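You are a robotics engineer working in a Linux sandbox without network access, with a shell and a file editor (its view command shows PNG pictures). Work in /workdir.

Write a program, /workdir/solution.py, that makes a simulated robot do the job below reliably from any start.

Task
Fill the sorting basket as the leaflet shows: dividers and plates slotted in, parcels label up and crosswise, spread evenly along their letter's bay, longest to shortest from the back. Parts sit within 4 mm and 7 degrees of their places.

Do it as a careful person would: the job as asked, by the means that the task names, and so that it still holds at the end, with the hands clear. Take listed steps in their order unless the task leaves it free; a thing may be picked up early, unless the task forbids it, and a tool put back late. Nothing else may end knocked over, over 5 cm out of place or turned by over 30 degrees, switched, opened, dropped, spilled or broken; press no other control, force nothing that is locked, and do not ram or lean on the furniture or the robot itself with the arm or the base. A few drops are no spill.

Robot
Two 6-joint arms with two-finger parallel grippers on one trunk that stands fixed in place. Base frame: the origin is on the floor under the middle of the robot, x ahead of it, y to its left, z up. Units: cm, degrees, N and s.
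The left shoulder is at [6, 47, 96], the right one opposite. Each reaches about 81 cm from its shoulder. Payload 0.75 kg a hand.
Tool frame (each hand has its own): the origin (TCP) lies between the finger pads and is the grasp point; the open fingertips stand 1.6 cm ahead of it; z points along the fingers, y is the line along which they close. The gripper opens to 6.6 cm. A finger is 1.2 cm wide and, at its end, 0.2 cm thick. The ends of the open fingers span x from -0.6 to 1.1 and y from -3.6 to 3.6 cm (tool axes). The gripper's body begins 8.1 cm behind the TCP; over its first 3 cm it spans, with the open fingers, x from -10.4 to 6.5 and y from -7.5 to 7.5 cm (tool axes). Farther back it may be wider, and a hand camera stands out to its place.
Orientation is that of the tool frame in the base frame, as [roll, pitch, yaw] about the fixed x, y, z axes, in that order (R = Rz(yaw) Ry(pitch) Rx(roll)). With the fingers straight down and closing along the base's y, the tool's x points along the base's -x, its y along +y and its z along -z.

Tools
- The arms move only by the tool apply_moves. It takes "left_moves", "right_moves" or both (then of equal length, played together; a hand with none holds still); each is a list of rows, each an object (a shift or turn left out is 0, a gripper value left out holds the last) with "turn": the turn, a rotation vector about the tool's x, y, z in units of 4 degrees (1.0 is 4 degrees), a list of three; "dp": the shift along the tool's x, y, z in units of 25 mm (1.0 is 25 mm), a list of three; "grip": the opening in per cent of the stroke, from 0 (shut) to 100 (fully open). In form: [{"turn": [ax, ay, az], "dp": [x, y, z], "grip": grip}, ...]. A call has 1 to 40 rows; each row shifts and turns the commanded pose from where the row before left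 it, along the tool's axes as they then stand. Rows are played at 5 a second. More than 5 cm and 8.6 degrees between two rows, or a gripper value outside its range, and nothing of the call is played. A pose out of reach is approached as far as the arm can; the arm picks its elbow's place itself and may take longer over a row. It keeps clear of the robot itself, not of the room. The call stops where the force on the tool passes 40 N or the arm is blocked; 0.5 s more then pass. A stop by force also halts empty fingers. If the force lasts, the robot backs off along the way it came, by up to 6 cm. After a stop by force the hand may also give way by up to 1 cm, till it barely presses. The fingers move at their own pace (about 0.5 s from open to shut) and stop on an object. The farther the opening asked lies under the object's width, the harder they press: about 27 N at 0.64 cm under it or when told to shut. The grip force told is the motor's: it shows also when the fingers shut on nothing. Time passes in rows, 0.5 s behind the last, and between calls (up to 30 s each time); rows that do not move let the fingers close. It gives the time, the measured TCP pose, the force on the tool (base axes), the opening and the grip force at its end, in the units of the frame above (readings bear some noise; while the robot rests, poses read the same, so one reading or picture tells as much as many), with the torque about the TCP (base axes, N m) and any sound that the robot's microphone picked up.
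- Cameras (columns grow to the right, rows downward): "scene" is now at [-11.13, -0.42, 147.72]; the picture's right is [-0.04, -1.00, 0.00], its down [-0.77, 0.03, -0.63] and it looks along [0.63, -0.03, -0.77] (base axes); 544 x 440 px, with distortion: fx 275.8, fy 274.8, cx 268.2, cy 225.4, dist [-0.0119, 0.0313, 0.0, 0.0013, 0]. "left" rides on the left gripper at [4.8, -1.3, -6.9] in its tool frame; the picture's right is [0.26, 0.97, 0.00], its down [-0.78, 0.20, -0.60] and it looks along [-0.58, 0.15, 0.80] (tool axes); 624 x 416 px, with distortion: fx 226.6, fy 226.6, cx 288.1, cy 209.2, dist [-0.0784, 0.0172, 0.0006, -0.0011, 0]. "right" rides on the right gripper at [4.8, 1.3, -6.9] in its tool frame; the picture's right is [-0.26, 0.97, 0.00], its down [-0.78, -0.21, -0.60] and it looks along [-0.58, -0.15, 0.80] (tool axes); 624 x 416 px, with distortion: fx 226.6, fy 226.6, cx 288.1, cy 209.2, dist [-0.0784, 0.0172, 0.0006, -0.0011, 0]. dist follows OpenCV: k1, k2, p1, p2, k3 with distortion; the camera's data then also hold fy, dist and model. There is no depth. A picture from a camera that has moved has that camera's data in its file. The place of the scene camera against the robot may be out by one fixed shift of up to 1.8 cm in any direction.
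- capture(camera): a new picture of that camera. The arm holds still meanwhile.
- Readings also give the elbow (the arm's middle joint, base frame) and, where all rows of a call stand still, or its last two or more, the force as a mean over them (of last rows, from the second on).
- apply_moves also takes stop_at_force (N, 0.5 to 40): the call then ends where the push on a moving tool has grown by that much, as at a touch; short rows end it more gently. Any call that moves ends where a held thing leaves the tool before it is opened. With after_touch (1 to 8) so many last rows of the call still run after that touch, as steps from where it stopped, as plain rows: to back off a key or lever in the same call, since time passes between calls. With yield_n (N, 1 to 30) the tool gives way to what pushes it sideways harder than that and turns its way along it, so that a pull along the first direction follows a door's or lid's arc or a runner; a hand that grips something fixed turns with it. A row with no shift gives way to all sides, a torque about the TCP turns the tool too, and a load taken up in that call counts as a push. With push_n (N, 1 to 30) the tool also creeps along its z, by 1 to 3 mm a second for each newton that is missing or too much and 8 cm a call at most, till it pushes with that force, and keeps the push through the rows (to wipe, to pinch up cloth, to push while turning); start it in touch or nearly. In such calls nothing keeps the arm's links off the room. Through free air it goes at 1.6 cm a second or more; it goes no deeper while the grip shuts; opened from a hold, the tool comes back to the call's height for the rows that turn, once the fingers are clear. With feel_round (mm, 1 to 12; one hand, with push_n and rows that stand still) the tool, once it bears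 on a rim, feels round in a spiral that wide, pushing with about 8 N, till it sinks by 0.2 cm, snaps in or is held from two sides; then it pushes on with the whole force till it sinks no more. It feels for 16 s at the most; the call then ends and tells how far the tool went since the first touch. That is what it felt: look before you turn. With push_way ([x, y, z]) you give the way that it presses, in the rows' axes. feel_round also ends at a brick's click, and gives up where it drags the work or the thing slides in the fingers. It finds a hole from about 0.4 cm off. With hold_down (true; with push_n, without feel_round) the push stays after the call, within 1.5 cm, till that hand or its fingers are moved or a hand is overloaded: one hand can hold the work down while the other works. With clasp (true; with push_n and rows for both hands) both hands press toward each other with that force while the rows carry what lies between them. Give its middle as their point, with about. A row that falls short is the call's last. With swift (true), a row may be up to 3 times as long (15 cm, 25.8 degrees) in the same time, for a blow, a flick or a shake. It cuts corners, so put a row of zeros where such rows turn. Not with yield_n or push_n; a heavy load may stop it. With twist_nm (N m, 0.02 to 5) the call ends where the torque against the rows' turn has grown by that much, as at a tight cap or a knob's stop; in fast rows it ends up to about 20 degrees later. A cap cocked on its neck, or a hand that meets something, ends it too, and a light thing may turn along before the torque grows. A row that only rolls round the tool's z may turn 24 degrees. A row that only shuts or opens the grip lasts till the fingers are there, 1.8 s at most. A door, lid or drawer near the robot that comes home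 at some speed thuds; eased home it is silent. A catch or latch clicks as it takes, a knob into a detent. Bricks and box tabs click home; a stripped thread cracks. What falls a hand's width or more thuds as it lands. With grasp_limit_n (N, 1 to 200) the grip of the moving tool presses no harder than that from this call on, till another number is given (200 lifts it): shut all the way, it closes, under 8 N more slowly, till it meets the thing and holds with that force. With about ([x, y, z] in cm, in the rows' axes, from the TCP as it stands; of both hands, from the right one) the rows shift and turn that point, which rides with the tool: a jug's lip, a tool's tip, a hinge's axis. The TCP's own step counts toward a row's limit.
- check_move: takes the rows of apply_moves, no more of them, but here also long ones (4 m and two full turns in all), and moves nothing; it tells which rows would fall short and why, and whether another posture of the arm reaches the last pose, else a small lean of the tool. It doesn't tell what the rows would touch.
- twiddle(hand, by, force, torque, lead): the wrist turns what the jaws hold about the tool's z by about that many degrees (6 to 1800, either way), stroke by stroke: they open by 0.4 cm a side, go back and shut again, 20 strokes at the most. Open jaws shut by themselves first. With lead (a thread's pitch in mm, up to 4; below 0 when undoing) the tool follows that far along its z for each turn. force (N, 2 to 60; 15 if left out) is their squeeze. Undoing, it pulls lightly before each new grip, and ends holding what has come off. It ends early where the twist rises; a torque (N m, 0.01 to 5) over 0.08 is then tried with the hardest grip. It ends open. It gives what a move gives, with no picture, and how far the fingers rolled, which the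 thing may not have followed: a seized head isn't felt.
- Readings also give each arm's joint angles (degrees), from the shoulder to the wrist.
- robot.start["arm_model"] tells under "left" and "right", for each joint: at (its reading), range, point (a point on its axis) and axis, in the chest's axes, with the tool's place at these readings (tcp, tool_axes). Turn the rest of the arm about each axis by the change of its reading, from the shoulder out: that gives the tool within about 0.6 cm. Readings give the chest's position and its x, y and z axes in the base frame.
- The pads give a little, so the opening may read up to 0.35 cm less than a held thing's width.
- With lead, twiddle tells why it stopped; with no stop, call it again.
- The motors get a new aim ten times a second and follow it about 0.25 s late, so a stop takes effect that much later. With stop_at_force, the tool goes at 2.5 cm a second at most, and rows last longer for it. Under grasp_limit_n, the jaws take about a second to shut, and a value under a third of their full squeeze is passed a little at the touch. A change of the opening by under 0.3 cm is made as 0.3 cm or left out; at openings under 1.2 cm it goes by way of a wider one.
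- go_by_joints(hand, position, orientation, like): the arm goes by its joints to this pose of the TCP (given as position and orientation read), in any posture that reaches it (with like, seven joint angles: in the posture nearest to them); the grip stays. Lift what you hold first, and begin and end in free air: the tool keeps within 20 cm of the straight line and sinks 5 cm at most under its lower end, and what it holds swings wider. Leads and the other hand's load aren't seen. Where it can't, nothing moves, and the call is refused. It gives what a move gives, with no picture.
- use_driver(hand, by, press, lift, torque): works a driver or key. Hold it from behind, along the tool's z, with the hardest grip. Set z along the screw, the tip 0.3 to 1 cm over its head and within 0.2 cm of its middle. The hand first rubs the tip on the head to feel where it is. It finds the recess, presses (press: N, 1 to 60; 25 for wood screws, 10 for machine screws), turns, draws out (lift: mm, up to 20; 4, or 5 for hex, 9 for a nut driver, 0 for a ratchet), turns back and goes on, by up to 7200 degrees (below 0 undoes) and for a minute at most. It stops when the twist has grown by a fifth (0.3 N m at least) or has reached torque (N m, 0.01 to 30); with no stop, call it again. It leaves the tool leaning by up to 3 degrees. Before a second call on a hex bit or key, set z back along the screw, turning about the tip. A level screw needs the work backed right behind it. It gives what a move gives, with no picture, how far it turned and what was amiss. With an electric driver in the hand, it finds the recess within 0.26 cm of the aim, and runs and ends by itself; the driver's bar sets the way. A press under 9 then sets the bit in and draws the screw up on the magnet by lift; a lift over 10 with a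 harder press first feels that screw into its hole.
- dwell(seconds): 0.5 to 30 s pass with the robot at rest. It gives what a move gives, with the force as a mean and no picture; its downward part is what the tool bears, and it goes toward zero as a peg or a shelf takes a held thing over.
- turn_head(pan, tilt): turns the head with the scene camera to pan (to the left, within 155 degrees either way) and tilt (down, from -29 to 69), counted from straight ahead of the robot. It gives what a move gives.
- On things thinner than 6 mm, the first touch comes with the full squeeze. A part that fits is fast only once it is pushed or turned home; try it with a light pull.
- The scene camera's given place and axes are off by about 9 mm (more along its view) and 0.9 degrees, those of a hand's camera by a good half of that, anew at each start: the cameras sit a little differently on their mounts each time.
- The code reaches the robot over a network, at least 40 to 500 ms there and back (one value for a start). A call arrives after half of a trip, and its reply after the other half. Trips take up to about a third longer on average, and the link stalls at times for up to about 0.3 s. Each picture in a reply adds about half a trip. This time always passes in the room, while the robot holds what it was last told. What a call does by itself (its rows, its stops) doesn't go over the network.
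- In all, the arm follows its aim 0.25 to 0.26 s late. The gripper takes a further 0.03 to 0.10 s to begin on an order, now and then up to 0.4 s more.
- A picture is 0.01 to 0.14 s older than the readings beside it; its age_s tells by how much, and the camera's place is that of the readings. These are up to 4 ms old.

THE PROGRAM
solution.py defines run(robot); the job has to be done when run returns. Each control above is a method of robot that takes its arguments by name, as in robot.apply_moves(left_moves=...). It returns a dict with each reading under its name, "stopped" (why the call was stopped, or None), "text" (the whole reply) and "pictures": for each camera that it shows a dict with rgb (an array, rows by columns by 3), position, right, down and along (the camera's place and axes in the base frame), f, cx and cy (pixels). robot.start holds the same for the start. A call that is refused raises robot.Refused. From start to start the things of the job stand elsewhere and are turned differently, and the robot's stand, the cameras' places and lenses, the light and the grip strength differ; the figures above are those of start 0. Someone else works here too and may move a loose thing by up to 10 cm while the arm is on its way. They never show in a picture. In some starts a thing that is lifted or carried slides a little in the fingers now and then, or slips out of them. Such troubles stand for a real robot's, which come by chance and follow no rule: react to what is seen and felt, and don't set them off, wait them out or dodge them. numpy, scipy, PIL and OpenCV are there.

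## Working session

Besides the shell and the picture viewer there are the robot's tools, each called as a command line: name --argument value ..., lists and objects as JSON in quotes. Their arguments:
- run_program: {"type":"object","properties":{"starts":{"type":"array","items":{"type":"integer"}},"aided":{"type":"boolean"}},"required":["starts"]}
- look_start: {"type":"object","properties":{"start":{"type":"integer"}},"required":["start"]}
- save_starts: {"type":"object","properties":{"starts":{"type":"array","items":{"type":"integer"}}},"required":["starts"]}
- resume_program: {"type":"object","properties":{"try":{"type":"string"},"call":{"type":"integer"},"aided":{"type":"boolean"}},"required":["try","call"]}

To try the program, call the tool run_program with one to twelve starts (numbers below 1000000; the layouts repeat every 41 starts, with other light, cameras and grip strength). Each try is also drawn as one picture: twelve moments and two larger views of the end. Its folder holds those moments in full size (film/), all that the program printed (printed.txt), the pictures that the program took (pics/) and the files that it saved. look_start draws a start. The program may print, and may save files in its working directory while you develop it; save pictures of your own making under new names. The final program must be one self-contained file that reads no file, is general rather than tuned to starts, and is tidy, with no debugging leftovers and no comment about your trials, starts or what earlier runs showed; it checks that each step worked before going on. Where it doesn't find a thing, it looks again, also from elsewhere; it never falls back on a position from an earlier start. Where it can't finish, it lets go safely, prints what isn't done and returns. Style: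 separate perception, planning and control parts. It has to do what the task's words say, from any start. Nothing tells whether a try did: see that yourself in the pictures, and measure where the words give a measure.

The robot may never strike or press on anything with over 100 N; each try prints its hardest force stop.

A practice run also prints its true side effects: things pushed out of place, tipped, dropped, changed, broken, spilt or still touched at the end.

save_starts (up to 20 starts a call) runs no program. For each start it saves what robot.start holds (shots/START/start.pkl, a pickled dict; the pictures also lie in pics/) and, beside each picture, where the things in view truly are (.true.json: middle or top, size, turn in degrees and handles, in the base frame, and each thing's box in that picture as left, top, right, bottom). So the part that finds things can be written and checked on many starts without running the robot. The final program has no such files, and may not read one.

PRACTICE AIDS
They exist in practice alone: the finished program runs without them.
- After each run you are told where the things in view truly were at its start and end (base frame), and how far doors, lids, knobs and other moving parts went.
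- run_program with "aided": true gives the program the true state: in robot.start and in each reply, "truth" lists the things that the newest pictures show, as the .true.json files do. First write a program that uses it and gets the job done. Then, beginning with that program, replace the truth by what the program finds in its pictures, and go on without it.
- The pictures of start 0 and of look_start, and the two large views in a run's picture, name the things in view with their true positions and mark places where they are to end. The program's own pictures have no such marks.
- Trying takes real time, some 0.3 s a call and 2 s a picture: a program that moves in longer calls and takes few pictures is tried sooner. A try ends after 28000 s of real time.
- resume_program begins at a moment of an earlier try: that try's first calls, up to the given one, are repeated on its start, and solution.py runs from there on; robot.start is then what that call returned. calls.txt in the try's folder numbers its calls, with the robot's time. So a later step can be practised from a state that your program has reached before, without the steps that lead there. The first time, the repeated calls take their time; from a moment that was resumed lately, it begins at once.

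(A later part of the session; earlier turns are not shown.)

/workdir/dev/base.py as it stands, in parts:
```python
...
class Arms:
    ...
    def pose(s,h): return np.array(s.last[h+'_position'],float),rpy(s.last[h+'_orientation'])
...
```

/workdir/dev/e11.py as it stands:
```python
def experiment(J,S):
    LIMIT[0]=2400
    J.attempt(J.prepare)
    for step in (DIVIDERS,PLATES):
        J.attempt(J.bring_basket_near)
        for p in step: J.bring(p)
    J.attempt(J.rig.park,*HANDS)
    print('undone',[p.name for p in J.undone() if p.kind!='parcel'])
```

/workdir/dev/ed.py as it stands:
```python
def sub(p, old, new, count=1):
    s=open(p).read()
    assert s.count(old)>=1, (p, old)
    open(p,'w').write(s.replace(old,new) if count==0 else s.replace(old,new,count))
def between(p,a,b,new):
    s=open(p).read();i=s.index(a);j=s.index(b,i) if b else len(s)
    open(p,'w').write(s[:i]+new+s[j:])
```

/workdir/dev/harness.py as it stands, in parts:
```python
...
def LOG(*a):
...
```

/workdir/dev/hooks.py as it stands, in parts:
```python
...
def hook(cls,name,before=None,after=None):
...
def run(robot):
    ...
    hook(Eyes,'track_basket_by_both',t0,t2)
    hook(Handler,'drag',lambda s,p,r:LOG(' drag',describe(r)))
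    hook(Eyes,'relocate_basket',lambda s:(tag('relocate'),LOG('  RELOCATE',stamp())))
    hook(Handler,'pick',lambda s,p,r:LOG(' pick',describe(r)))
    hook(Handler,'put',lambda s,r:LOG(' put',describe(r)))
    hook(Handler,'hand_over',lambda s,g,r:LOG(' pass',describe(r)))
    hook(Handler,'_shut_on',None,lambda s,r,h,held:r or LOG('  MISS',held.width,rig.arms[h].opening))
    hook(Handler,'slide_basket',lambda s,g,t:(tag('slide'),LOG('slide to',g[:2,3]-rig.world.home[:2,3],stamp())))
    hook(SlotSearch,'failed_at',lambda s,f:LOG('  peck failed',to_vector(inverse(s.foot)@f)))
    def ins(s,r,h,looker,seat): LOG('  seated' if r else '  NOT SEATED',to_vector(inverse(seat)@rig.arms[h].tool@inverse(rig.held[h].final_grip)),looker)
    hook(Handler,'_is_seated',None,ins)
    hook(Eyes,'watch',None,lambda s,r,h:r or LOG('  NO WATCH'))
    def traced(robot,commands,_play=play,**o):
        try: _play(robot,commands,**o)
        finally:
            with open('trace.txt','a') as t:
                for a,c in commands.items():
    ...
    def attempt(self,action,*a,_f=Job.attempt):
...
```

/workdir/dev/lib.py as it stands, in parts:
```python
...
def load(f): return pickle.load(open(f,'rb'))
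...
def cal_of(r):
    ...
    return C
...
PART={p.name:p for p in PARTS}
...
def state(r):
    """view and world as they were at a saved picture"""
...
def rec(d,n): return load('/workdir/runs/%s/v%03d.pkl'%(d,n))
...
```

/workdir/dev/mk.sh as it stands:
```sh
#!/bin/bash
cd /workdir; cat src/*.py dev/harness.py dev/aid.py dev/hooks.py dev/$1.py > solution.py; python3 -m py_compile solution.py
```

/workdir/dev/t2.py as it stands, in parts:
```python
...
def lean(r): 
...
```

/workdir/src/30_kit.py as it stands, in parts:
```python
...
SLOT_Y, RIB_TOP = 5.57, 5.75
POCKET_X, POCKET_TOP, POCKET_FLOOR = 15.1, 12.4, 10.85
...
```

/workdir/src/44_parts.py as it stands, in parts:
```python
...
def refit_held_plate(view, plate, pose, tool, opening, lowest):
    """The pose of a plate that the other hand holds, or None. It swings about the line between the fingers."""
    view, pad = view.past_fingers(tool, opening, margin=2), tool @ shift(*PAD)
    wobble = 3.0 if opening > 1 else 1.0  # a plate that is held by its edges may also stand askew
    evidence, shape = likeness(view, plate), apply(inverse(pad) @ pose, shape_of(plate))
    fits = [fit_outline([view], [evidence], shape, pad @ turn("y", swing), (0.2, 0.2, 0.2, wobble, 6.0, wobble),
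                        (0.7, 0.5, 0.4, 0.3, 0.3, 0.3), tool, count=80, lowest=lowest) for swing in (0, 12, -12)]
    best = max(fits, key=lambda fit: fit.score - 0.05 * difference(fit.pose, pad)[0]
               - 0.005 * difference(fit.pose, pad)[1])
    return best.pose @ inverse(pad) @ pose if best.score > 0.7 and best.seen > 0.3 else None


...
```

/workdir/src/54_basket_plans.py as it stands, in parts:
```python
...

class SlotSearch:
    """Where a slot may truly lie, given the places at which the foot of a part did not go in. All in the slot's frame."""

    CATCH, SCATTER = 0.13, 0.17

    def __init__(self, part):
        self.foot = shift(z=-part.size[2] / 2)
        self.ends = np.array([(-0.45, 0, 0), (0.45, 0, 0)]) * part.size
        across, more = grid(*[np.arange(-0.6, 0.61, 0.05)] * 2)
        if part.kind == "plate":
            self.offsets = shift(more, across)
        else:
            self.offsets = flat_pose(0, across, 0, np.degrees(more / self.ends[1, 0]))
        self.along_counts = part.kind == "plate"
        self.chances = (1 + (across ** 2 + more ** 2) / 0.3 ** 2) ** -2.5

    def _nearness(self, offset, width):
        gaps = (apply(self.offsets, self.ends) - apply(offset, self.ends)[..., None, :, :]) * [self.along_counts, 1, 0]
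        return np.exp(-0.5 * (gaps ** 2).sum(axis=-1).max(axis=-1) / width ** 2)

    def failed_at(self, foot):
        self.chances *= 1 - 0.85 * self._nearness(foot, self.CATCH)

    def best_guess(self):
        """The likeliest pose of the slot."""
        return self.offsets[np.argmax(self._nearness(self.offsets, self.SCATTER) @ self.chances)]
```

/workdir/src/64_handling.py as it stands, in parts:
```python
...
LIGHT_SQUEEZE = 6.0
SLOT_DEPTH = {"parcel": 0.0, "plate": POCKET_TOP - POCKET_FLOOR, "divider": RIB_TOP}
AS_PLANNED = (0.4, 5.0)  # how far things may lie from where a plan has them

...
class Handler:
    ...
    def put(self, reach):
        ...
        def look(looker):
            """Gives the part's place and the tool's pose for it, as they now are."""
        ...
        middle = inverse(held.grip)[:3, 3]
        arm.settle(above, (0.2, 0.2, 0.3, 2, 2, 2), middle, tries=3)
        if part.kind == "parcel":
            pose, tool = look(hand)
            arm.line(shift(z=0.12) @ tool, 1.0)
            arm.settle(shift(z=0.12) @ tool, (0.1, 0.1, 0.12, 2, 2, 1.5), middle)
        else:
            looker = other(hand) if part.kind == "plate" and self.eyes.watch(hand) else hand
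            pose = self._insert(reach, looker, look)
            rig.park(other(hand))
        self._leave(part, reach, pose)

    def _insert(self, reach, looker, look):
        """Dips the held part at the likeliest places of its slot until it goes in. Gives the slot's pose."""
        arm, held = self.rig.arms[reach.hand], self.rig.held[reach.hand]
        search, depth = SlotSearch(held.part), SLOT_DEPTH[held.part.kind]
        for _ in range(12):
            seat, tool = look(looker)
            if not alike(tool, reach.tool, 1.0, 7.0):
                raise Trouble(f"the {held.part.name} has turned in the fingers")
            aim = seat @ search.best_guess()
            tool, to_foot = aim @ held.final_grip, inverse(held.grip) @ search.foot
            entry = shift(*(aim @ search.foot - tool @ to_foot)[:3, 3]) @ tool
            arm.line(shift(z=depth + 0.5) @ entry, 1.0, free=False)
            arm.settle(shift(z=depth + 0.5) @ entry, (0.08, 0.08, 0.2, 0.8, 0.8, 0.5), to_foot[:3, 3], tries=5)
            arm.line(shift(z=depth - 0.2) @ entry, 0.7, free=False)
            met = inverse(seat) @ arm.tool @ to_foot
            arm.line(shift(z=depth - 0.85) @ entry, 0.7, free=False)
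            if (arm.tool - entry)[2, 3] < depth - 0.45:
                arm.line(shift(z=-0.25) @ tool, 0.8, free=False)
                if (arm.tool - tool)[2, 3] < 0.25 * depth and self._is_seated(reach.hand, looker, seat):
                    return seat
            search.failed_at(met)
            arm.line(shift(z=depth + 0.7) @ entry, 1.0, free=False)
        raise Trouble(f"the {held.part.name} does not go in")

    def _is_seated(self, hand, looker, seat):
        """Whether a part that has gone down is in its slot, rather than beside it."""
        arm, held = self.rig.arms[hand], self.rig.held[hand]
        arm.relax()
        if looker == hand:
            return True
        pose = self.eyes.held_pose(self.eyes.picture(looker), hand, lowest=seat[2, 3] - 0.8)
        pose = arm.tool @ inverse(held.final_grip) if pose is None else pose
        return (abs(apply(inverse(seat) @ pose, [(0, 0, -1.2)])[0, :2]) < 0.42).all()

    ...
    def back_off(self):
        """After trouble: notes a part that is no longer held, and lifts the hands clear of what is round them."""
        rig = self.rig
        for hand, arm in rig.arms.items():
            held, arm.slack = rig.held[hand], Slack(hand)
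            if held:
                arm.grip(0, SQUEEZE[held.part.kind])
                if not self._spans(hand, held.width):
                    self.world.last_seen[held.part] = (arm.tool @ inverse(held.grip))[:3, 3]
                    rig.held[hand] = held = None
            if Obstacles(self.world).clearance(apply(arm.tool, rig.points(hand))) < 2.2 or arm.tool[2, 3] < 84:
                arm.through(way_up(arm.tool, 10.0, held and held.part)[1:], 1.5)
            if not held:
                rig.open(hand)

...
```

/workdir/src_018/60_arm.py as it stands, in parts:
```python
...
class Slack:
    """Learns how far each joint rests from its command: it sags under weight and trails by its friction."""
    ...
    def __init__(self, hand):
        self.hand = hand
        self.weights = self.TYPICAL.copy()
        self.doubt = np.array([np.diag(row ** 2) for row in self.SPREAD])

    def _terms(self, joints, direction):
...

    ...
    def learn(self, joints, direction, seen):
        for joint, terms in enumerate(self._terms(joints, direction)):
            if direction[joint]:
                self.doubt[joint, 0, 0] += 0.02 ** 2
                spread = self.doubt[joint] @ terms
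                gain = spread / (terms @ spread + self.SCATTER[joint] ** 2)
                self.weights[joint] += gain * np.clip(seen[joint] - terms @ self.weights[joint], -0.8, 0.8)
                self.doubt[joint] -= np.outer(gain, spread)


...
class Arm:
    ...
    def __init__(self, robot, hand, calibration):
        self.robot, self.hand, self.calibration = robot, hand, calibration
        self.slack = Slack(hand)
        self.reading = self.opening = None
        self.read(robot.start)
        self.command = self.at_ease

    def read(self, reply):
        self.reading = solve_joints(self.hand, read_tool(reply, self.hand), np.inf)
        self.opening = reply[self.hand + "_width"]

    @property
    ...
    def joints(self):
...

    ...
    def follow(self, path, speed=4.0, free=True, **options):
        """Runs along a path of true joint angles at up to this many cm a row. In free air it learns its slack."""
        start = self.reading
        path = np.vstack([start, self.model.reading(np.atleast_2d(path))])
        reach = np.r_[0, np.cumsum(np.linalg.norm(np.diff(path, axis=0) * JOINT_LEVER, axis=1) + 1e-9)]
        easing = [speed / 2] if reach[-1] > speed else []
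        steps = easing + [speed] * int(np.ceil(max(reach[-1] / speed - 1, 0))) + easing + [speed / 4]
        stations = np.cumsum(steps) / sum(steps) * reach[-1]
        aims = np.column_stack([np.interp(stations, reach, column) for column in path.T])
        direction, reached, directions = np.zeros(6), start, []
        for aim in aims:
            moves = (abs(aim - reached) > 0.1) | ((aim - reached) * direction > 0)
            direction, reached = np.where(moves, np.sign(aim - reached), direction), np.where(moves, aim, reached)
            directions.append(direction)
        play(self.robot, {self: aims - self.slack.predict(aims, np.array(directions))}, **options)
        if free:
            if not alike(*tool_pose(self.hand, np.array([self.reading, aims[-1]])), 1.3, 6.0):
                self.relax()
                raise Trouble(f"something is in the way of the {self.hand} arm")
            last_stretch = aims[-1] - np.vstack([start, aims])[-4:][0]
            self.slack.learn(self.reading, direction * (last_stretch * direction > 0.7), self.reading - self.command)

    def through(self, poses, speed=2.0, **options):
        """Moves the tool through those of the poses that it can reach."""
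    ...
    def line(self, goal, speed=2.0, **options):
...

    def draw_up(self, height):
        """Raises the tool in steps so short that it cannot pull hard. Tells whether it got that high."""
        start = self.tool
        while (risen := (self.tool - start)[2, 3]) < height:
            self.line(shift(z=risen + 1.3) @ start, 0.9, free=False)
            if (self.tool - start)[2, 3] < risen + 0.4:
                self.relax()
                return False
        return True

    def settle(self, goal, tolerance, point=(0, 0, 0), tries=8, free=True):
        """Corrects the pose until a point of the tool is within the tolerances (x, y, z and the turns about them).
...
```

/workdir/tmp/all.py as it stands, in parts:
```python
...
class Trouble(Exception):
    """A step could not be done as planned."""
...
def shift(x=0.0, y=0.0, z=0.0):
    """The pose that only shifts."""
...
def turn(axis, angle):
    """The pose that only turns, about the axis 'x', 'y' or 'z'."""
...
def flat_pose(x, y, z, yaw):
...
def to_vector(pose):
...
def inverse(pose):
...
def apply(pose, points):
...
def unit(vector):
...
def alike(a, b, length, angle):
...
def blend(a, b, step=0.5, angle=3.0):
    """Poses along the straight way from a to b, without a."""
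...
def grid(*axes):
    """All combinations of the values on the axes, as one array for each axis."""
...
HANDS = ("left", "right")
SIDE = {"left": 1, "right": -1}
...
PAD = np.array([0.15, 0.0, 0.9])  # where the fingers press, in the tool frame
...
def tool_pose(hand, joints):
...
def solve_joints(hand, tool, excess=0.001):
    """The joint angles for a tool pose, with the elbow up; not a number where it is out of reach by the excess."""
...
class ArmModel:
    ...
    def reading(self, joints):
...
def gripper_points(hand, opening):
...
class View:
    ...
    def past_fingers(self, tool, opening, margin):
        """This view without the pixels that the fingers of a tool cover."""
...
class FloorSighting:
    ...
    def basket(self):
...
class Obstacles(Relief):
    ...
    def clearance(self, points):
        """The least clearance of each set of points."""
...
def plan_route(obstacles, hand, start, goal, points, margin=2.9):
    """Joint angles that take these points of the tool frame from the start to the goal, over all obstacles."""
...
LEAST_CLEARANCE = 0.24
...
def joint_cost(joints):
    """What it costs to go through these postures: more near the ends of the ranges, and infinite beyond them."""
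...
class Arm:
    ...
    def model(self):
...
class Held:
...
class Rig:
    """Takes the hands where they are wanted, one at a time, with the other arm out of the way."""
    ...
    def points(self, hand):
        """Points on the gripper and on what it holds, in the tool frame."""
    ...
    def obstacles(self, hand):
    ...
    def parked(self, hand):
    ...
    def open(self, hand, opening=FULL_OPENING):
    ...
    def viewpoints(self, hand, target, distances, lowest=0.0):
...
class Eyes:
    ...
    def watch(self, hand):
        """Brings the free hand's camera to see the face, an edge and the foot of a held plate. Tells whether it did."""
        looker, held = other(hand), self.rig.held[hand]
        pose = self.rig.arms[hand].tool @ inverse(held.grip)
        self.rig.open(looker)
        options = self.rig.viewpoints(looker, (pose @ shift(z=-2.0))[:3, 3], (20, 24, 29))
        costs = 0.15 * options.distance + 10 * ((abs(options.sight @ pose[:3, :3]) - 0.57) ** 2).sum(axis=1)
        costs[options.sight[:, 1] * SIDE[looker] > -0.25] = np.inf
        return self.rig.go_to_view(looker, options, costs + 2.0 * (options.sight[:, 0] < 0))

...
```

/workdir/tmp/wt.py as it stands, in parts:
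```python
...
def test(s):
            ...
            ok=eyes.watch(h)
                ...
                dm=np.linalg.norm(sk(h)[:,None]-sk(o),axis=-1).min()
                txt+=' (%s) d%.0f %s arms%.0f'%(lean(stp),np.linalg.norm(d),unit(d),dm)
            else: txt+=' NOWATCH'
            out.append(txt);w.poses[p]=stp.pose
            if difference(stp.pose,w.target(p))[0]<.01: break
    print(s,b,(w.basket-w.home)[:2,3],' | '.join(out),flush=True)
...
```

```bash
cd /workdir && cat > tmp/ed1.py <<'E'
exec(open('/workdir/dev/ed.py').read())
p='/workdir/src/60_arm.py'
sub(p,'''        self.weights = self.TYPICAL.copy()
        self.doubt = np.array([np.diag(row ** 2) for row in self.SPREAD])
''','''        self.weights, self.doubt = self.TYPICAL.copy(), None
        self.distrust()

    def distrust(self):
        """Makes it as quick to learn as at first."""
        self.doubt = np.array([np.diag(row ** 2) for row in self.SPREAD])
''')
sub(p,'''        for joint, terms in enumerate(self._terms(joints, direction)):
            if direction[joint]:
''','''        scatter = self.SCATTER.copy()
        scatter[1:3] *= max(72 / (joints[2] - 11), 1.0)  # shoulder and elbow land less surely in a stretched arm
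        for joint, terms in enumerate(self._terms(joints, direction)):
            if direction[joint]:
''')
sub(p,"self.SCATTER[joint] ** 2)","scatter[joint] ** 2)")
sub(p,"self.reading = self.opening = None","self.reading = self.opening = self.force = None")
sub(p,'''        self.opening = reply[self.hand + "_width"]
''','''        self.opening, self.force = reply[self.hand + "_width"], np.linalg.norm(reply[self.hand + "_wrist_force"])
''')
sub(p,'''            if not alike(*tool_pose(self.hand, np.array([self.reading, aims[-1]])), 1.3, 6.0):
''','''            if not alike(*tool_pose(self.hand, np.array([self.reading, aims[-1]])), 1.3 if self.force > 10 else 3.0, 7):
''')
p='/workdir/src/64_handling.py'
sub(p,'''            held, arm.slack = rig.held[hand], Slack(hand)
            if held:''','''            arm.slack.distrust()
            if held := rig.held[hand]:''')
sub(p,'''SLOT_DEPTH = {"parcel": 0.0, "plate": POCKET_TOP - POCKET_FLOOR, "divider": RIB_TOP}
''','')
sub('/workdir/src/30_kit.py','''BAY_Y =''','''SLOT_DEPTH = {"parcel": 0.0, "plate": POCKET_TOP - POCKET_FLOOR, "divider": RIB_TOP}
BAY_Y =''')
sub(p,'''            pose = self._insert(reach, looker, look)
''','''            pose = self._insert(reach, Entry.best(rig.obstacles(hand), hand, pose, held), looker, look)
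''')
between(p,'    def _insert(','    def _is_seated','''    def _insert(self, reach, entry, looker, look):
        """Dips the held part at the likeliest places of its slot until it goes in. Gives the slot's pose."""
        arm, held = self.rig.arms[reach.hand], self.rig.held[reach.hand]
        search = SlotSearch(held.part)
        if entry.tilt:
            arm.line(shift(z=0.3) @ entry.tools(reach.pose, held)[0])
        for _ in range(12):
            seat, tool = look(looker)
            if not alike(tool, reach.tool, 1.0, 7.0):
                raise Trouble(f"the {held.part.name} has turned in the fingers")
            aim, to_lead = seat @ search.best_guess(), inverse(held.grip) @ entry.lead
            over, mouth, inside, *squaring = entry.tools(aim, held)
            arm.line(over, 1.0, free=False)
            arm.settle(over, (0.08, 0.08, 0.2, 0.8, 0.8, 0.5), to_lead[:3, 3], tries=5)
            arm.line(mouth, 0.7, free=False)
            met = inverse(seat) @ arm.tool @ to_lead
            if not arm.sinks([inside], 0.4):
                search.failed_at(met)
            elif ((not entry.tilt or arm.sinks(squaring, 0.5))
                  and arm.sinks([shift(z=-0.25) @ aim @ held.final_grip], 0.25 + 0.25 * SLOT_DEPTH[held.part.kind])
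                  and self._is_seated(reach.hand, looker, seat)):
                return seat
            arm.line(shift(z=(over - arm.tool)[2, 3] + 0.2) @ arm.tool, 1.0, free=False)
        raise Trouble(f"the {held.part.name} does not go in")

''')
sub('/workdir/src/60_arm.py','''    def draw_up(self, height):''','''    def sinks(self, poses, lag):
        """Takes the tool slowly down through poses. Tells whether it ends less than the lag over the last of them."""
        self.through([*blend(self.tool, poses[0]), *poses[1:]], 0.75, free=False)
        return (self.tool - poses[-1])[2, 3] < lag

    def draw_up(self, height):''')
p='/workdir/src/54_basket_plans.py'
between(p,'class SlotSearch:','    def failed_at','''class Entry:
    """The way of a divider or a plate into its slot.

    A plate is tilted so that one corner leads, well clear of the pocket's end. Once that corner is in, the plate is
    drawn to the pocket's end and squared up, and the pocket's walls guide the rest of it.
    """

    # How deep the leading point is, how far from the slot's end, and the share of the tilt that is left.
    STATIONS = np.array([(-0.5, 0.6, 1), (0.2, 0.6, 1), (0.85, 0.6, 1),
                         (0.85, -0.2, 0.9), (0.9, -0.2, 0.6), (0.95, -0.15, 0.3), (1.0, -0.1, 0)])

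    def __init__(self, part, tilt):
        self.tilt, self.lead = tilt, shift(np.sign(tilt) * part.size[0] / 2, 0, -part.size[2] / 2)
        depth, inset, share = self.STATIONS.T
        self.leads = self.lead @ shift(-np.sign(tilt) * inset, 0, SLOT_DEPTH[part.kind] - depth) @ turn("y", share * tilt)

    def tools(self, slot, held):
        """The tool's poses at the stations."""
        tools = slot @ self.leads @ inverse(self.lead) @ held.final_grip
        return shift(*(slot @ self.leads - tools @ inverse(held.grip) @ self.lead)[:, :3, 3].T) @ tools

    @staticmethod
    def best(obstacles, hand, slot, held):
        """The entry with a good tilt for which the hand has reach and room."""
        def cost(entry):
            tools = entry.tools(slot, held)
            room = obstacles.clearance(apply(tools, gripper_points(hand, held.width))).min()
            lever = abs((tools[0] @ shift(*PAD) - slot @ entry.leads[0])[:3, 3] @ slot[:3, 0])
            return joint_cost(solve_joints(hand, tools)) + 20 * max(0.6 - room, 0) ** 2 + 0.5 * lever - 0.4 * abs(entry.tilt)

        tilts = (0, 16, -16, 12, -12, 9, -9) if held.part.kind == "plate" else (0,)
        return min((Entry(held.part, tilt) for tilt in tilts), key=cost)


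class SlotSearch:
    """Where a slot may truly lie, given the places at which a part did not go in. All in the slot's frame."""

    CATCH, SCATTER = 0.13, 0.17

    def __init__(self, part):
        across, askew = grid(*[np.arange(-0.6, 0.61, 0.05)] * 2)
        reach = 0.45 * part.size[0] if part.kind == "divider" else 0.0
        self.ends = np.array([(-reach, 0, 0), (reach, 0, 0)])
        self.offsets = flat_pose(0, across, 0, np.degrees(askew / reach) if reach else 0.0)
        self.chances = (1 + (across ** 2 + askew ** 2) / 0.3 ** 2) ** -2.5

    def _nearness(self, offset, width):
        gaps = (apply(self.offsets, self.ends) - apply(offset, self.ends)[..., None, :, :])[..., 1]
        return np.exp(-0.5 * (gaps ** 2).max(axis=-1) / width ** 2)

''')
sub(p,'''    def failed_at(self, foot):
        self.chances *= 1 - 0.85 * self._nearness(foot, self.CATCH)''','''    def failed_at(self, lead):
        self.chances *= 1 - 0.85 * self._nearness(lead, self.CATCH)''')
p='/workdir/src/44_parts.py'
sub(p,'''    view, pad = view.past_fingers(tool, opening, margin=2), tool @ shift(*PAD)
''','''    if abs(pose[:3, 1] @ unit((pose - view.pose)[:3, 3])) < 0.25:
        return None
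    view, pad = view.past_fingers(tool, opening, margin=2), tool @ shift(*PAD)
''')
sub('/workdir/dev/hooks.py',"LOG('  peck failed',to_vector(inverse(s.foot)@f)))","LOG('  peck failed',to_vector(f)))\n    hook(Arm,'sinks',None,lambda s,r,P,lag:LOG('    sinks',len(P),bool(r),(s.tool-P[-1])[:3,3],'F',np.array(S.reply[s.hand+'_wrist_force']),'w',s.opening))\n    hook(Handler,'_insert',lambda s,r,e,*a:LOG('  tilt',e.tilt))")
sub('/workdir/tmp/wt.py',"            else: txt+=' NOWATCH'\n","            else: txt+=' NOWATCH'\n            txt+=' TILT%d'%Entry.best(rig.obstacles(h),h,stp.pose,rig.held[h]).tilt\n")
sub('/workdir/tmp/wt.py',"txt+=' (%s) d%.0f %s arms%.0f'%(lean(stp),np.linalg.norm(d),unit(d),dm)","txt+=' (%s)'%lean(stp)")
E
python3 tmp/ed1.py; (python3 tmp/wt.py 20 12 21 31 1 11 8 2 15 > tmp/o1.txt 2>&1 &) ; timeout 560 python3 tmp/wt.py 35 26 14 9 7 22 0 10 4 > tmp/o2.txt 2>&1; cat tmp/o1.txt tmp/o2.txt; grep -A14 "^plate B" runs/019_start0/log.txt | cut -c1-160
```

```text
20 [ 41.2 -14. ] [0. 0.] A ry (l50/t0) TILT16 | C ry (l0/t0) TILT16 | B ry (l30/t0) TILT16
12 [41.2 -9. ] [0. 0.] A ry (l60/t0) TILT9 | C ry (l10/t0) TILT16 | B ry (l40/t0) TILT12
21 [41.2 -4. ] [0. 0.] A ry>ly (l40/t0) TILT-16 | C ry (l20/t0) TILT16 | B ry (l40/t0) TILT9
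31 [41.2  1. ] [0. 0.] A ry>ly (l60/t0) TILT-16 | C ry (l40/t0) TILT16 | B ry>ly (l50/t0) TILT0
1 [46.2 -9. ] [-6.2  2. ] A ry (l60/t0) TILT9 | C ry (l10/t0) TILT16 | B ry (l40/t0) TILT12
11 [46.2 -4. ] [-6.2  1. ] A ry>ly (l40/t0) TILT-16 | C ry (l20/t0) TILT16 | B ry (l40/t0) TILT12
8 [46.2  1. ] [-6.2 -2. ] A ry>ly (l60/t0) TILT-16 | C ry (l30/t0) TILT16 | B ry (l50/t0) TILT-9
2 [46.2  6. ] [-6.2 -2. ] A ry>ly (l60/t0) TILT-16 | C ry (l40/t0) TILT16 | B ry>ly (l40/t0) TILT-9
15 [ 51.2 -14. ] [-11.2   2. ] A ry (l50/t0) TILT16 | C ry (l0/t0) TILT16 | B ry (l30/t0) TILT16
35 [51.2 -9. ] [-11.2   2. ] A ry (l60/t0) TILT9 | C ry (l10/t0) TILT16 | B ry (l40/t0) TILT12
26 [51.2 -4. ] [-11.2   1. ] A ry>ly (l40/t0) TILT-16 | C ry (l20/t0) TILT16 | B rx (l40/t0) TILT16
14 [51.2  1. ] [-11.2  -2. ] A ry>ly (l40/t0) TILT-16 | C ry (l30/t0) TILT16 | B ry (l50/t0) TILT-9
9 [51.2  6. ] [-11.2  -2. ] A ry>ly (l60/t0) TILT-16 | C ry (l40/t0) TILT16 | B ry>ly (l40/t0) TILT-9
7 [56.2 -9. ] [-13.   2.] A ry>ly (l60/t0) TILT-16 | C ry (l30/t0) TILT16 | B rx (l40/t0) TILT16
22 [56.2 -4. ] [-13.   1.] A ry>ly (l60/t0) TILT-16 | C rx (l20/t0) TILT16 | B rx (l50/t0) TILT16
0 [56.2  1. ] [-17.  -4.] A ry>ly (l40/t0) TILT-16 | C ry (l40/t0) TILT16 | B rx (l40/t0) TILT16
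10 [56.2  6. ] [-17.  -4.] A ry>ly (l40/t0) TILT-16 | C rx (l30/t0) TILT16 | B rx (l60/t0) TILT16
4 [61.2  1. ] [-17.  -2.] A rx (l30/t0) TILT16 | A ry>ly (l50/t0) TILT-16 | C rx (l40/t0) TILT16 | B rx (l60/t0) TILT16
plate B t=592 real 656 call 310 v88
 pick right axis x pad [0.  0.  0.3] lean 40 tip 0 at [ 69.71 -27.15  78.55]
  v88 confirm moved 0.04 0 truth-est [ 0.06  0.06 -0.05] yaw -1 tilt 0 (est tilt 0)
 put right axis x pad [0.   0.13 0.3 ] lean 40 tip 0 at [57.53 -3.58 89.8 ]
  v89 grip unseen truth-est [-0.06  0.2  -0.06] yaw -1 tilt 1 (est tilt 1)
  NO WATCH
  v90 grip unseen truth-est [-0.04  0.22 -0.04] yaw -1 tilt 0 (est tilt 1)
  peck failed [-0.02  0.23  2.08  0.2   0.47 -0.14]
  v91 grip unseen truth-est [ 0.02  0.23 -0.08] yaw -1 tilt 1 (est tilt 1)
  peck failed [-0.02  0.06  1.69  0.39  0.33  0.28]
  v92 grip unseen truth-est [-0.03  0.21 -0.06] yaw -0 tilt 1 (est tilt 0)
  peck failed [-0.02  0.05  1.57  0.28  0.32  0.01]
  v93 grip unseen truth-est [-0.04  0.18 -0.07] yaw -1 tilt 1 (est tilt 0)
  peck failed [-0.12 -0.12  1.68  0.28  0.4   0.07]
  v94 grip unseen truth-est [-0.02  0.18 -0.02] yaw -1 tilt 1 (est tilt 0)
```

```bash
cd /workdir && cat > tmp/ed1.py <<'E'
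exec(open('/workdir/dev/ed.py').read())
p='/workdir/src/54_basket_plans.py'
sub(p,"(0, 16, -16, 12, -12, 9, -9)","(0, 16, -16, 12, -12)")
between(p,'    def __init__(self, part):\n        across','    def failed_at','''    def __init__(self, part, tilted):
        self.ends = np.array([(-0.45, 0, 0), (0.45, 0, 0)]) * part.size * (not tilted)
        self.counts = np.array([part.kind == "plate" and not tilted, 1, 0])  # which errors keep the part out
        across, more = grid(*[np.arange(-0.6, 0.61, 0.05)] * 2)
        if part.kind == "plate":
            self.offsets = shift(more * self.counts[0], across)
        else:
            self.offsets = flat_pose(0, across, 0, np.degrees(more / self.ends[1, 0]))
        self.chances = (1 + (across ** 2 + more ** 2) / 0.3 ** 2) ** -2.5

    def _nearness(self, offset, width):
        gaps = (apply(self.offsets, self.ends) - apply(offset, self.ends)[..., None, :, :]) * self.counts
        return np.exp(-0.5 * (gaps ** 2).sum(axis=-1).max(axis=-1) / width ** 2)

''')
sub('/workdir/src/64_handling.py',"SlotSearch(held.part)","SlotSearch(held.part, entry.tilt != 0)")
E
python3 tmp/ed1.py; cat > tmp/w2.py <<'E'
exec(open('/workdir/dev/lib.py').read())
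st=load('shots/0/start.pkl')
class R: start=st
r=rec('019_start0',90);v,w=state(r);rig=Rig(R());rig.world=w;rig.calibration.models=cal_of(r).models
for h in HANDS:
    a=rig.arms[h];a.reading=a.model.reading(solve_joints(h,r['tools'][h]));a.opening=r['opening'][h];print(h,a.joints,a.tool[:3,3],rig.parked(h))
n,g,wd=r['held']['right'];rig.held['right']=Held(PART[n],g,wd,None);pose=r['tools']['right']@inverse(g);print(pose[:3,3],w.basket[:3,3])
looker='left'
o=rig.viewpoints(looker,(pose@shift(z=-2.))[:3,3],(20,24,29));print(len(o.joints))
costs=0.15*o.distance+10*((abs(o.sight@pose[:3,:3])-.57)**2).sum(1);costs[o.sight[:,1]>-.25]=np.inf
print(np.isfinite(costs).sum(),o.sight[:10])
for b in np.argsort(costs)[:6]:
    try: plan_route(rig.obstacles(looker),looker,rig.arms[looker].joints,o.joints[b],rig.points(looker));print('ok',costs[b],o.joints[b])
    except Trouble as e: print(e,costs[b],o.joints[b],o.sight[b])
ob=rig.obstacles(looker);t=(pose@shift(z=-2.))[:3,3]
for s in ((0,-.7,-.7),(.3,-.6,-.74),(.5,-.5,-.7),(-.4,-.6,-.7)):
    pts=t-np.linspace(2.5,20,24)[:,None]*unit(np.array(s));print(s,ob.clearance(pts[:,None]).round(1)[:8])
E
python3 tmp/w2.py
```

```text
left [  2.81 -20.24 106.79  -0.14  93.53   2.91] [ 31.11  45.82 108.04] True
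right [  48.29   55.01   33.37  -30.89   66.04 -125.12] [57.27 -3.57 93.74] False
[57.82 -3.56 92.84] [42.54 -3.48 76.2 ]
0
0 []
(0, -0.7, -0.7) [-0.2  0.   0.2  0.6  0.9  1.2  1.5  1.9]
(0.3, -0.6, -0.74) [0.5 0.  0.  0.  0.  0.1 0.3 0.5]
(0.5, -0.5, -0.7) [0.9 0.4 0.  0.  0.  0.  0.  0. ]
(-0.4, -0.6, -0.7) [0.5 0.3 0.8 1.4 2.  2.5 3.  3. ]
```

```bash
cd /workdir && cat > tmp/ed1.py <<'E'
exec(open('/workdir/dev/ed.py').read())
sub('/workdir/src/63_eyes.py','''        options = self.rig.viewpoints(looker, (pose @ shift(z=-2.0))[:3, 3], (20, 24, 29))
''','''        near_corner = (shift(y=2.0 * SIDE[looker]) @ pose @ shift(z=-2.2))[:3, 3]
        options = self.rig.viewpoints(looker, near_corner, (19, 23, 28))
''')
sub('/workdir/tmp/w2.py',"(pose@shift(z=-2.))[:3,3],(20,24,29)","(shift(y=2)@pose@shift(z=-2.2))[:3,3],(19,23,28)")
sub('/workdir/tmp/w2.py',"print('ok',costs[b],o.joints[b])","print('ok',costs[b],o.sight[b],o.distance[b])")
sub('/workdir/tmp/wt.py',"txt+=' (%s)'%lean(stp)","txt+=' (%s) d%.0f %s'%(lean(stp),np.linalg.norm(d),unit(d))")
E
python3 tmp/ed1.py; python3 tmp/w2.py | sed -n '4p;15,20p'; (python3 tmp/wt.py 20 12 31 2 26 > tmp/o1.txt 2>&1 &) ; timeout 560 python3 tmp/wt.py 22 0 10 4 > tmp/o2.txt 2>&1; cat tmp/o1.txt tmp/o2.txt
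```

```text
58
ok 3.2894612838192914 [ 0.39 -0.68 -0.62] 19
ok 3.2894612838192914 [ 0.39 -0.68 -0.62] 19
ok 3.858437644777389 [ 0.31 -0.55 -0.78] 19
ok 3.889461283819291 [ 0.39 -0.68 -0.62] 23
ok 3.889461283819291 [ 0.39 -0.68 -0.62] 23
ok 3.889461283819291 [ 0.39 -0.68 -0.62] 23
20 [ 41.2 -14. ] [0. 0.] A ry (l50/t0) d19 [ 0.69 -0.51 -0.51] TILT16 | C ry (l0/t0) d19 [ 0.39 -0.78 -0.49] TILT16 | B ry (l30/t0) d19 [ 0.39 -0.78 -0.49] TILT16
12 [41.2 -9. ] [0. 0.] A ry (l60/t0) d19 [ 0.69 -0.51 -0.51] TILT12 | C ry (l10/t0) d19 [ 0.39 -0.78 -0.49] TILT16 | B ry (l40/t0) d19 [ 0.39 -0.78 -0.49] TILT12
31 [41.2  1. ] [0. 0.] A ry>ly (l60/t0) d19 [ 0.39  0.78 -0.49] TILT-16 | C ry (l40/t0) d19 [ 0.69 -0.51 -0.51] TILT16 | B ry>ly (l50/t0) d19 [ 0.69  0.51 -0.51] TILT0
2 [46.2  6. ] [-6.2 -2. ] A ry>ly (l60/t0) d19 [ 0.39  0.78 -0.49] TILT-16 | C ry (l40/t0) d19 [ 0.69 -0.51 -0.51] TILT16 | B ry>ly (l40/t0) d19 [ 0.69  0.51 -0.51] TILT0
26 [51.2 -4. ] [-11.2   1. ] A ry>ly (l40/t0) d19 [ 0.39  0.78 -0.49] TILT-16 | C ry (l20/t0) d19 [ 0.39 -0.78 -0.49] TILT16 | B rx (l40/t0) d19 [ 0.39 -0.78 -0.49] TILT16
22 [56.2 -4. ] [-13.   1.] A ry>ly (l60/t0) d19 [ 0.69  0.51 -0.51] TILT-16 | C rx (l20/t0) d19 [ 0.39 -0.78 -0.49] TILT16 | B rx (l50/t0) d19 [ 0.39 -0.78 -0.49] TILT16
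0 [56.2  1. ] [-17.  -4.] A ry>ly (l40/t0) d19 [ 0.39  0.78 -0.49] TILT-16 | C ry (l40/t0) d19 [ 0.39 -0.78 -0.49] TILT16 | B rx (l40/t0) d19 [ 0.39 -0.78 -0.49] TILT16
10 [56.2  6. ] [-17.  -4.] A ry>ly (l40/t0) d19 [ 0.39  0.78 -0.49] TILT-16 | C rx (l30/t0) d19 [ 0.39 -0.78 -0.49] TILT16 | B rx (l60/t0) d19 [ 0.39 -0.78 -0.49] TILT16
4 [61.2  1. ] [-17.  -2.] A rx (l30/t0) d19 [ 0.39 -0.78 -0.49] TILT16 | A ry>ly (l50/t0) d19 [ 0.39  0.78 -0.49] TILT-16 | C rx (l40/t0) d19 [ 0.39 -0.78 -0.49] TILT16 | B rx (l60/t0) d19 [ 0.39 -0.78 -0.49] TILT16
```

```bash
cd /workdir && cat > tmp/ed1.py <<'E'
exec(open('/workdir/dev/ed.py').read())
sub('/workdir/src/54_basket_plans.py','''            return joint_cost(solve_joints(hand, tools)) + 20 * max(0.6 - room, 0) ** 2 + 0.5 * lever - 0.4 * abs(entry.tilt)
''','''            tightness = 20 * max(0.6 - room, 0) ** 2 if room > LEAST_CLEARANCE else np.inf
            return joint_cost(solve_joints(hand, tools)) + tightness + 0.5 * lever - 0.4 * abs(entry.tilt)
''')
sub('/workdir/dev/e11.py',"J.attempt(J.prepare)","any(J.attempt(J.prepare) for _ in range(3))")
E
python3 tmp/ed1.py; dev/mk.sh e11
```

```text
(no output)
```

run_program --starts '[26,10,4,12]' --aided true

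```text
start 26: the program ran to its end; ended at 580 s after 279 calls; force stops 0; side effects: none; picture: runs/023_start26/film.png
truly, at the start (base frame, cm): basket divider middle [50.0, -40.0, 79.7], turned -90.0 degrees; basket divider middle [50.0, -45.2, 79.7], turned -90.0 degrees; blue letter plate middle [55.0, -31.5, 78.5], turned -90.0 degrees; green letter plate middle [64.0, -31.5, 78.5], turned -90.0 degrees; yellow letter plate middle [59.5, -31.5, 78.5], turned -90.0 degrees; thick parcel middle [54.9, 30.7, 77.8], turned 4.0 degrees; flat parcel middle [45.5, -32.0, 76.7], turned -98.0 degrees; roll parcel middle [36.5, 22.5, 77.0], turned -78.0 degrees; tiny parcel middle [60.7, 21.3, 76.7], turned -35.0 degrees; long parcel middle [36.5, 33.5, 77.3], turned -95.0 degrees; short parcel middle [44.3, 36.9, 77.1], turned -161.0 degrees; slim parcel middle [45.6, 30.3, 76.8], turned -11.0 degrees; wide parcel middle [36.5, -32.0, 77.1], turned -83.0 degrees; square parcel middle [45.3, 23.5, 77.4], turned -94.0 degrees; stubby parcel middle [54.8, 41.1, 76.9], turned 103.0 degrees; sorting basket middle [51.2, -4.0, 82.2], turned -90.0 degrees
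truly, at the end (base frame, cm): basket divider middle [40.5, 2.7, 80.1], turned -90.0 degrees; basket divider middle [40.7, -8.5, 80.1], turned -90.0 degrees; blue letter plate middle [55.8, 8.3, 89.8], turned -90.0 degrees; green letter plate middle [55.8, -2.8, 89.8], turned -90.0 degrees; yellow letter plate middle [55.9, -14.0, 89.8], turned -90.0 degrees; thick parcel middle [54.9, 30.7, 77.8], turned 4.0 degrees; flat parcel middle [45.5, -32.0, 76.7], turned -98.0 degrees; roll parcel middle [36.5, 22.5, 77.0], turned -78.0 degrees; tiny parcel middle [60.7, 21.3, 76.7], turned -35.0 degrees; long parcel middle [36.5, 33.5, 77.3], turned -95.0 degrees; short parcel middle [44.3, 36.9, 77.1], turned -161.0 degrees; slim parcel middle [45.6, 30.3, 76.8], turned -11.0 degrees; wide parcel middle [36.5, -32.0, 77.1], turned -83.0 degrees; square parcel middle [45.3, 23.5, 77.4], turned -94.0 degrees; stubby parcel middle [54.8, 41.2, 76.9], turned 102.0 degrees
truly, parts that move: right drawer of the table slides from 0 (shut) to 310 (open) mm: 0 at the start, 0 to 0 on the way, 0 at the end; left drawer of the table slides from 0 (shut) to 310 (open) mm: 0 at the start, 0 to 0 on the way, 0 at the end
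undone []

start 10: the program ran to its end; ended at 848 s after 453 calls; force stops 0; side effects: none; picture: runs/023_start10/film.png
truly, at the start (base frame, cm): basket divider middle [55.0, -30.0, 79.7], turned -90.0 degrees; basket divider middle [55.0, -35.2, 79.7], turned -90.0 degrees; blue letter plate middle [60.0, -21.5, 78.5], turned -90.0 degrees; green letter plate middle [69.0, -21.5, 78.5], turned -90.0 degrees; yellow letter plate middle [64.5, -21.5, 78.5], turned -90.0 degrees; thick parcel middle [57.3, 43.8, 77.8], turned -103.0 degrees; flat parcel middle [50.5, -22.0, 76.7], turned -98.0 degrees; roll parcel middle [41.5, 32.5, 77.0], turned -78.0 degrees; tiny parcel middle [67.2, 33.7, 76.7], turned -101.0 degrees; long parcel middle [41.5, 43.5, 77.3], turned -95.0 degrees; short parcel middle [60.9, 33.4, 77.1], turned 68.0 degrees; slim parcel middle [50.2, 44.5, 76.8], turned -104.0 degrees; wide parcel middle [41.5, -22.0, 77.1], turned -83.0 degrees; square parcel middle [50.3, 33.5, 77.4], turned -94.0 degrees; stubby parcel middle [68.2, 44.0, 77.2], turned -75.0 degrees; sorting basket middle [56.2, 6.0, 82.2], turned -90.0 degrees
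truly, at the end (base frame, cm): basket divider middle [40.0, 7.1, 80.1], turned -91.0 degrees; basket divider middle [39.7, -4.1, 80.1], turned -91.0 degrees; blue letter plate middle [55.2, 12.4, 89.8], turned -91.0 degrees; green letter plate middle [55.0, 1.2, 89.8], turned -91.0 degrees; yellow letter plate middle [54.7, -10.0, 89.8], turned -91.0 degrees; thick parcel middle [57.3, 43.8, 77.8], turned -104.0 degrees; flat parcel middle [50.5, -22.0, 76.7], turned -98.0 degrees; roll parcel middle [41.5, 32.5, 77.0], turned -78.0 degrees; tiny parcel middle [67.2, 33.7, 76.7], turned -101.0 degrees; long parcel middle [41.5, 43.5, 77.3], turned -95.0 degrees; short parcel middle [60.9, 33.4, 77.1], turned 68.0 degrees; slim parcel middle [50.2, 44.5, 76.8], turned -104.0 degrees; wide parcel middle [41.5, -22.0, 77.1], turned -83.0 degrees; square parcel middle [50.3, 33.5, 77.4], turned -94.0 degrees; stubby parcel middle [68.2, 44.0, 77.2], turned -75.0 degrees
truly, parts that move: right drawer of the table slides from 0 (shut) to 310 (open) mm: 0 at the start, 0 to 0 on the way, 0 at the end; left drawer of the table slides from 0 (shut) to 310 (open) mm: 0 at the start, 0 to 0 on the way, 0 at the end
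undone []

start 4: the program ran to its end; ended at 1256 s after 529 calls; force stops 0; side effects: none; picture: runs/023_start4/film.png
truly, at the start (base frame, cm): basket divider middle [60.0, -35.0, 79.7], turned -90.0 degrees; basket divider middle [60.0, -40.2, 79.7], turned -90.0 degrees; blue letter plate middle [65.0, -26.5, 78.5], turned -90.0 degrees; green letter plate middle [74.0, -26.5, 78.5], turned -90.0 degrees; yellow letter plate middle [69.5, -26.5, 78.5], turned -90.0 degrees; thick parcel middle [65.8, 39.9, 77.8], turned -116.0 degrees; flat parcel middle [55.5, -27.0, 76.7], turned -98.0 degrees; roll parcel middle [46.5, 27.5, 77.0], turned -78.0 degrees; long parcel middle [46.5, 38.5, 77.3], turned -95.0 degrees; short parcel middle [62.6, 27.2, 77.1], turned -74.0 degrees; slim parcel middle [56.6, 42.9, 76.8], turned 18.0 degrees; wide parcel middle [46.5, -27.0, 77.1], turned -83.0 degrees; square parcel middle [55.3, 28.5, 77.4], turned -94.0 degrees; stubby parcel middle [74.0, 36.9, 77.2], turned -111.0 degrees; sorting basket middle [61.2, 1.0, 82.2], turned -90.0 degrees; parcel kit board middle [60.0, 1.0, 76.9], turned -90.0 degrees
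truly, at the end (base frame, cm): basket divider middle [45.0, 4.7, 80.1], turned -89.0 degrees; basket divider middle [45.2, -6.5, 80.1], turned -89.0 degrees; blue letter plate middle [59.7, 10.6, 89.8], turned -89.0 degrees; green letter plate middle [60.0, -0.6, 89.8], turned -90.0 degrees; yellow letter plate middle [60.1, -11.7, 89.8], turned -89.0 degrees; thick parcel middle [65.8, 39.9, 77.8], turned -116.0 degrees; flat parcel middle [55.5, -27.0, 76.7], turned -98.0 degrees; roll parcel middle [46.5, 27.5, 77.0], turned -78.0 degrees; tiny parcel middle [73.0, 27.0, 76.7], turned -100.0 degrees; long parcel middle [46.5, 38.5, 77.3], turned -95.0 degrees; short parcel middle [62.6, 27.2, 77.1], turned -74.0 degrees; slim parcel middle [56.6, 42.9, 76.8], turned 18.0 degrees; wide parcel middle [46.5, -27.0, 77.1], turned -83.0 degrees; square parcel middle [55.3, 28.5, 77.4], turned -94.0 degrees; stubby parcel middle [74.0, 36.9, 77.2], turned -111.0 degrees
truly, parts that move: right drawer of the table slides from 0 (shut) to 310 (open) mm: 0 at the start, 0 to 0 on the way, 0 at the end; left drawer of the table slides from 0 (shut) to 310 (open) mm: 0 at the start, 0 to 0 on the way, 0 at the end
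undone []

start 12: the program ran to its end; ended at 494 s after 221 calls; force stops 0; side effects: none; picture: runs/023_start12/film.png
truly, at the start (base frame, cm): basket divider middle [40.0, -45.0, 79.7], turned -90.0 degrees; basket divider middle [40.0, -50.2, 79.7], turned -90.0 degrees; blue letter plate middle [45.0, -36.5, 78.5], turned -90.0 degrees; green letter plate middle [54.0, -36.5, 78.5], turned -90.0 degrees; yellow letter plate middle [49.5, -36.5, 78.5], turned -90.0 degrees; thick parcel middle [44.0, 28.5, 77.8], turned -84.0 degrees; flat parcel middle [35.5, -37.0, 76.7], turned -98.0 degrees; roll parcel middle [34.3, 24.7, 77.0], turned -177.0 degrees; tiny parcel middle [53.0, 17.0, 76.7], turned -100.0 degrees; long parcel middle [26.5, 28.5, 77.3], turned -95.0 degrees; short parcel middle [44.2, 17.8, 77.1], turned -86.0 degrees; slim parcel middle [35.0, 31.2, 76.8], turned 53.0 degrees; wide parcel middle [26.5, -37.0, 77.1], turned -83.0 degrees; square parcel middle [35.3, 18.5, 77.4], turned -94.0 degrees; stubby parcel middle [55.4, 25.9, 77.2], turned -164.0 degrees; sorting basket middle [41.2, -9.0, 82.2], turned -90.0 degrees
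truly, at the end (base frame, cm): basket divider middle [40.9, -3.6, 80.1], turned -90.0 degrees; basket divider middle [40.8, -14.8, 80.1], turned -90.0 degrees; blue letter plate middle [56.2, 1.9, 89.8], turned -91.0 degrees; green letter plate middle [56.1, -9.3, 89.8], turned -91.0 degrees; yellow letter plate middle [56.0, -20.5, 89.8], turned -90.0 degrees; thick parcel middle [44.0, 28.5, 77.8], turned -84.0 degrees; flat parcel middle [35.4, -37.0, 76.7], turned -98.0 degrees; roll parcel middle [34.3, 24.7, 77.0], turned -177.0 degrees; tiny parcel middle [53.0, 17.0, 76.7], turned -100.0 degrees; long parcel middle [26.5, 28.5, 77.3], turned -95.0 degrees; short parcel middle [44.2, 17.8, 77.1], turned -86.0 degrees; slim parcel middle [35.0, 31.2, 76.8], turned 53.0 degrees; wide parcel middle [26.4, -37.0, 77.1], turned -83.0 degrees; square parcel middle [35.3, 18.5, 77.4], turned -94.0 degrees; stubby parcel middle [55.4, 25.9, 77.2], turned -164.0 degrees
undone []
```

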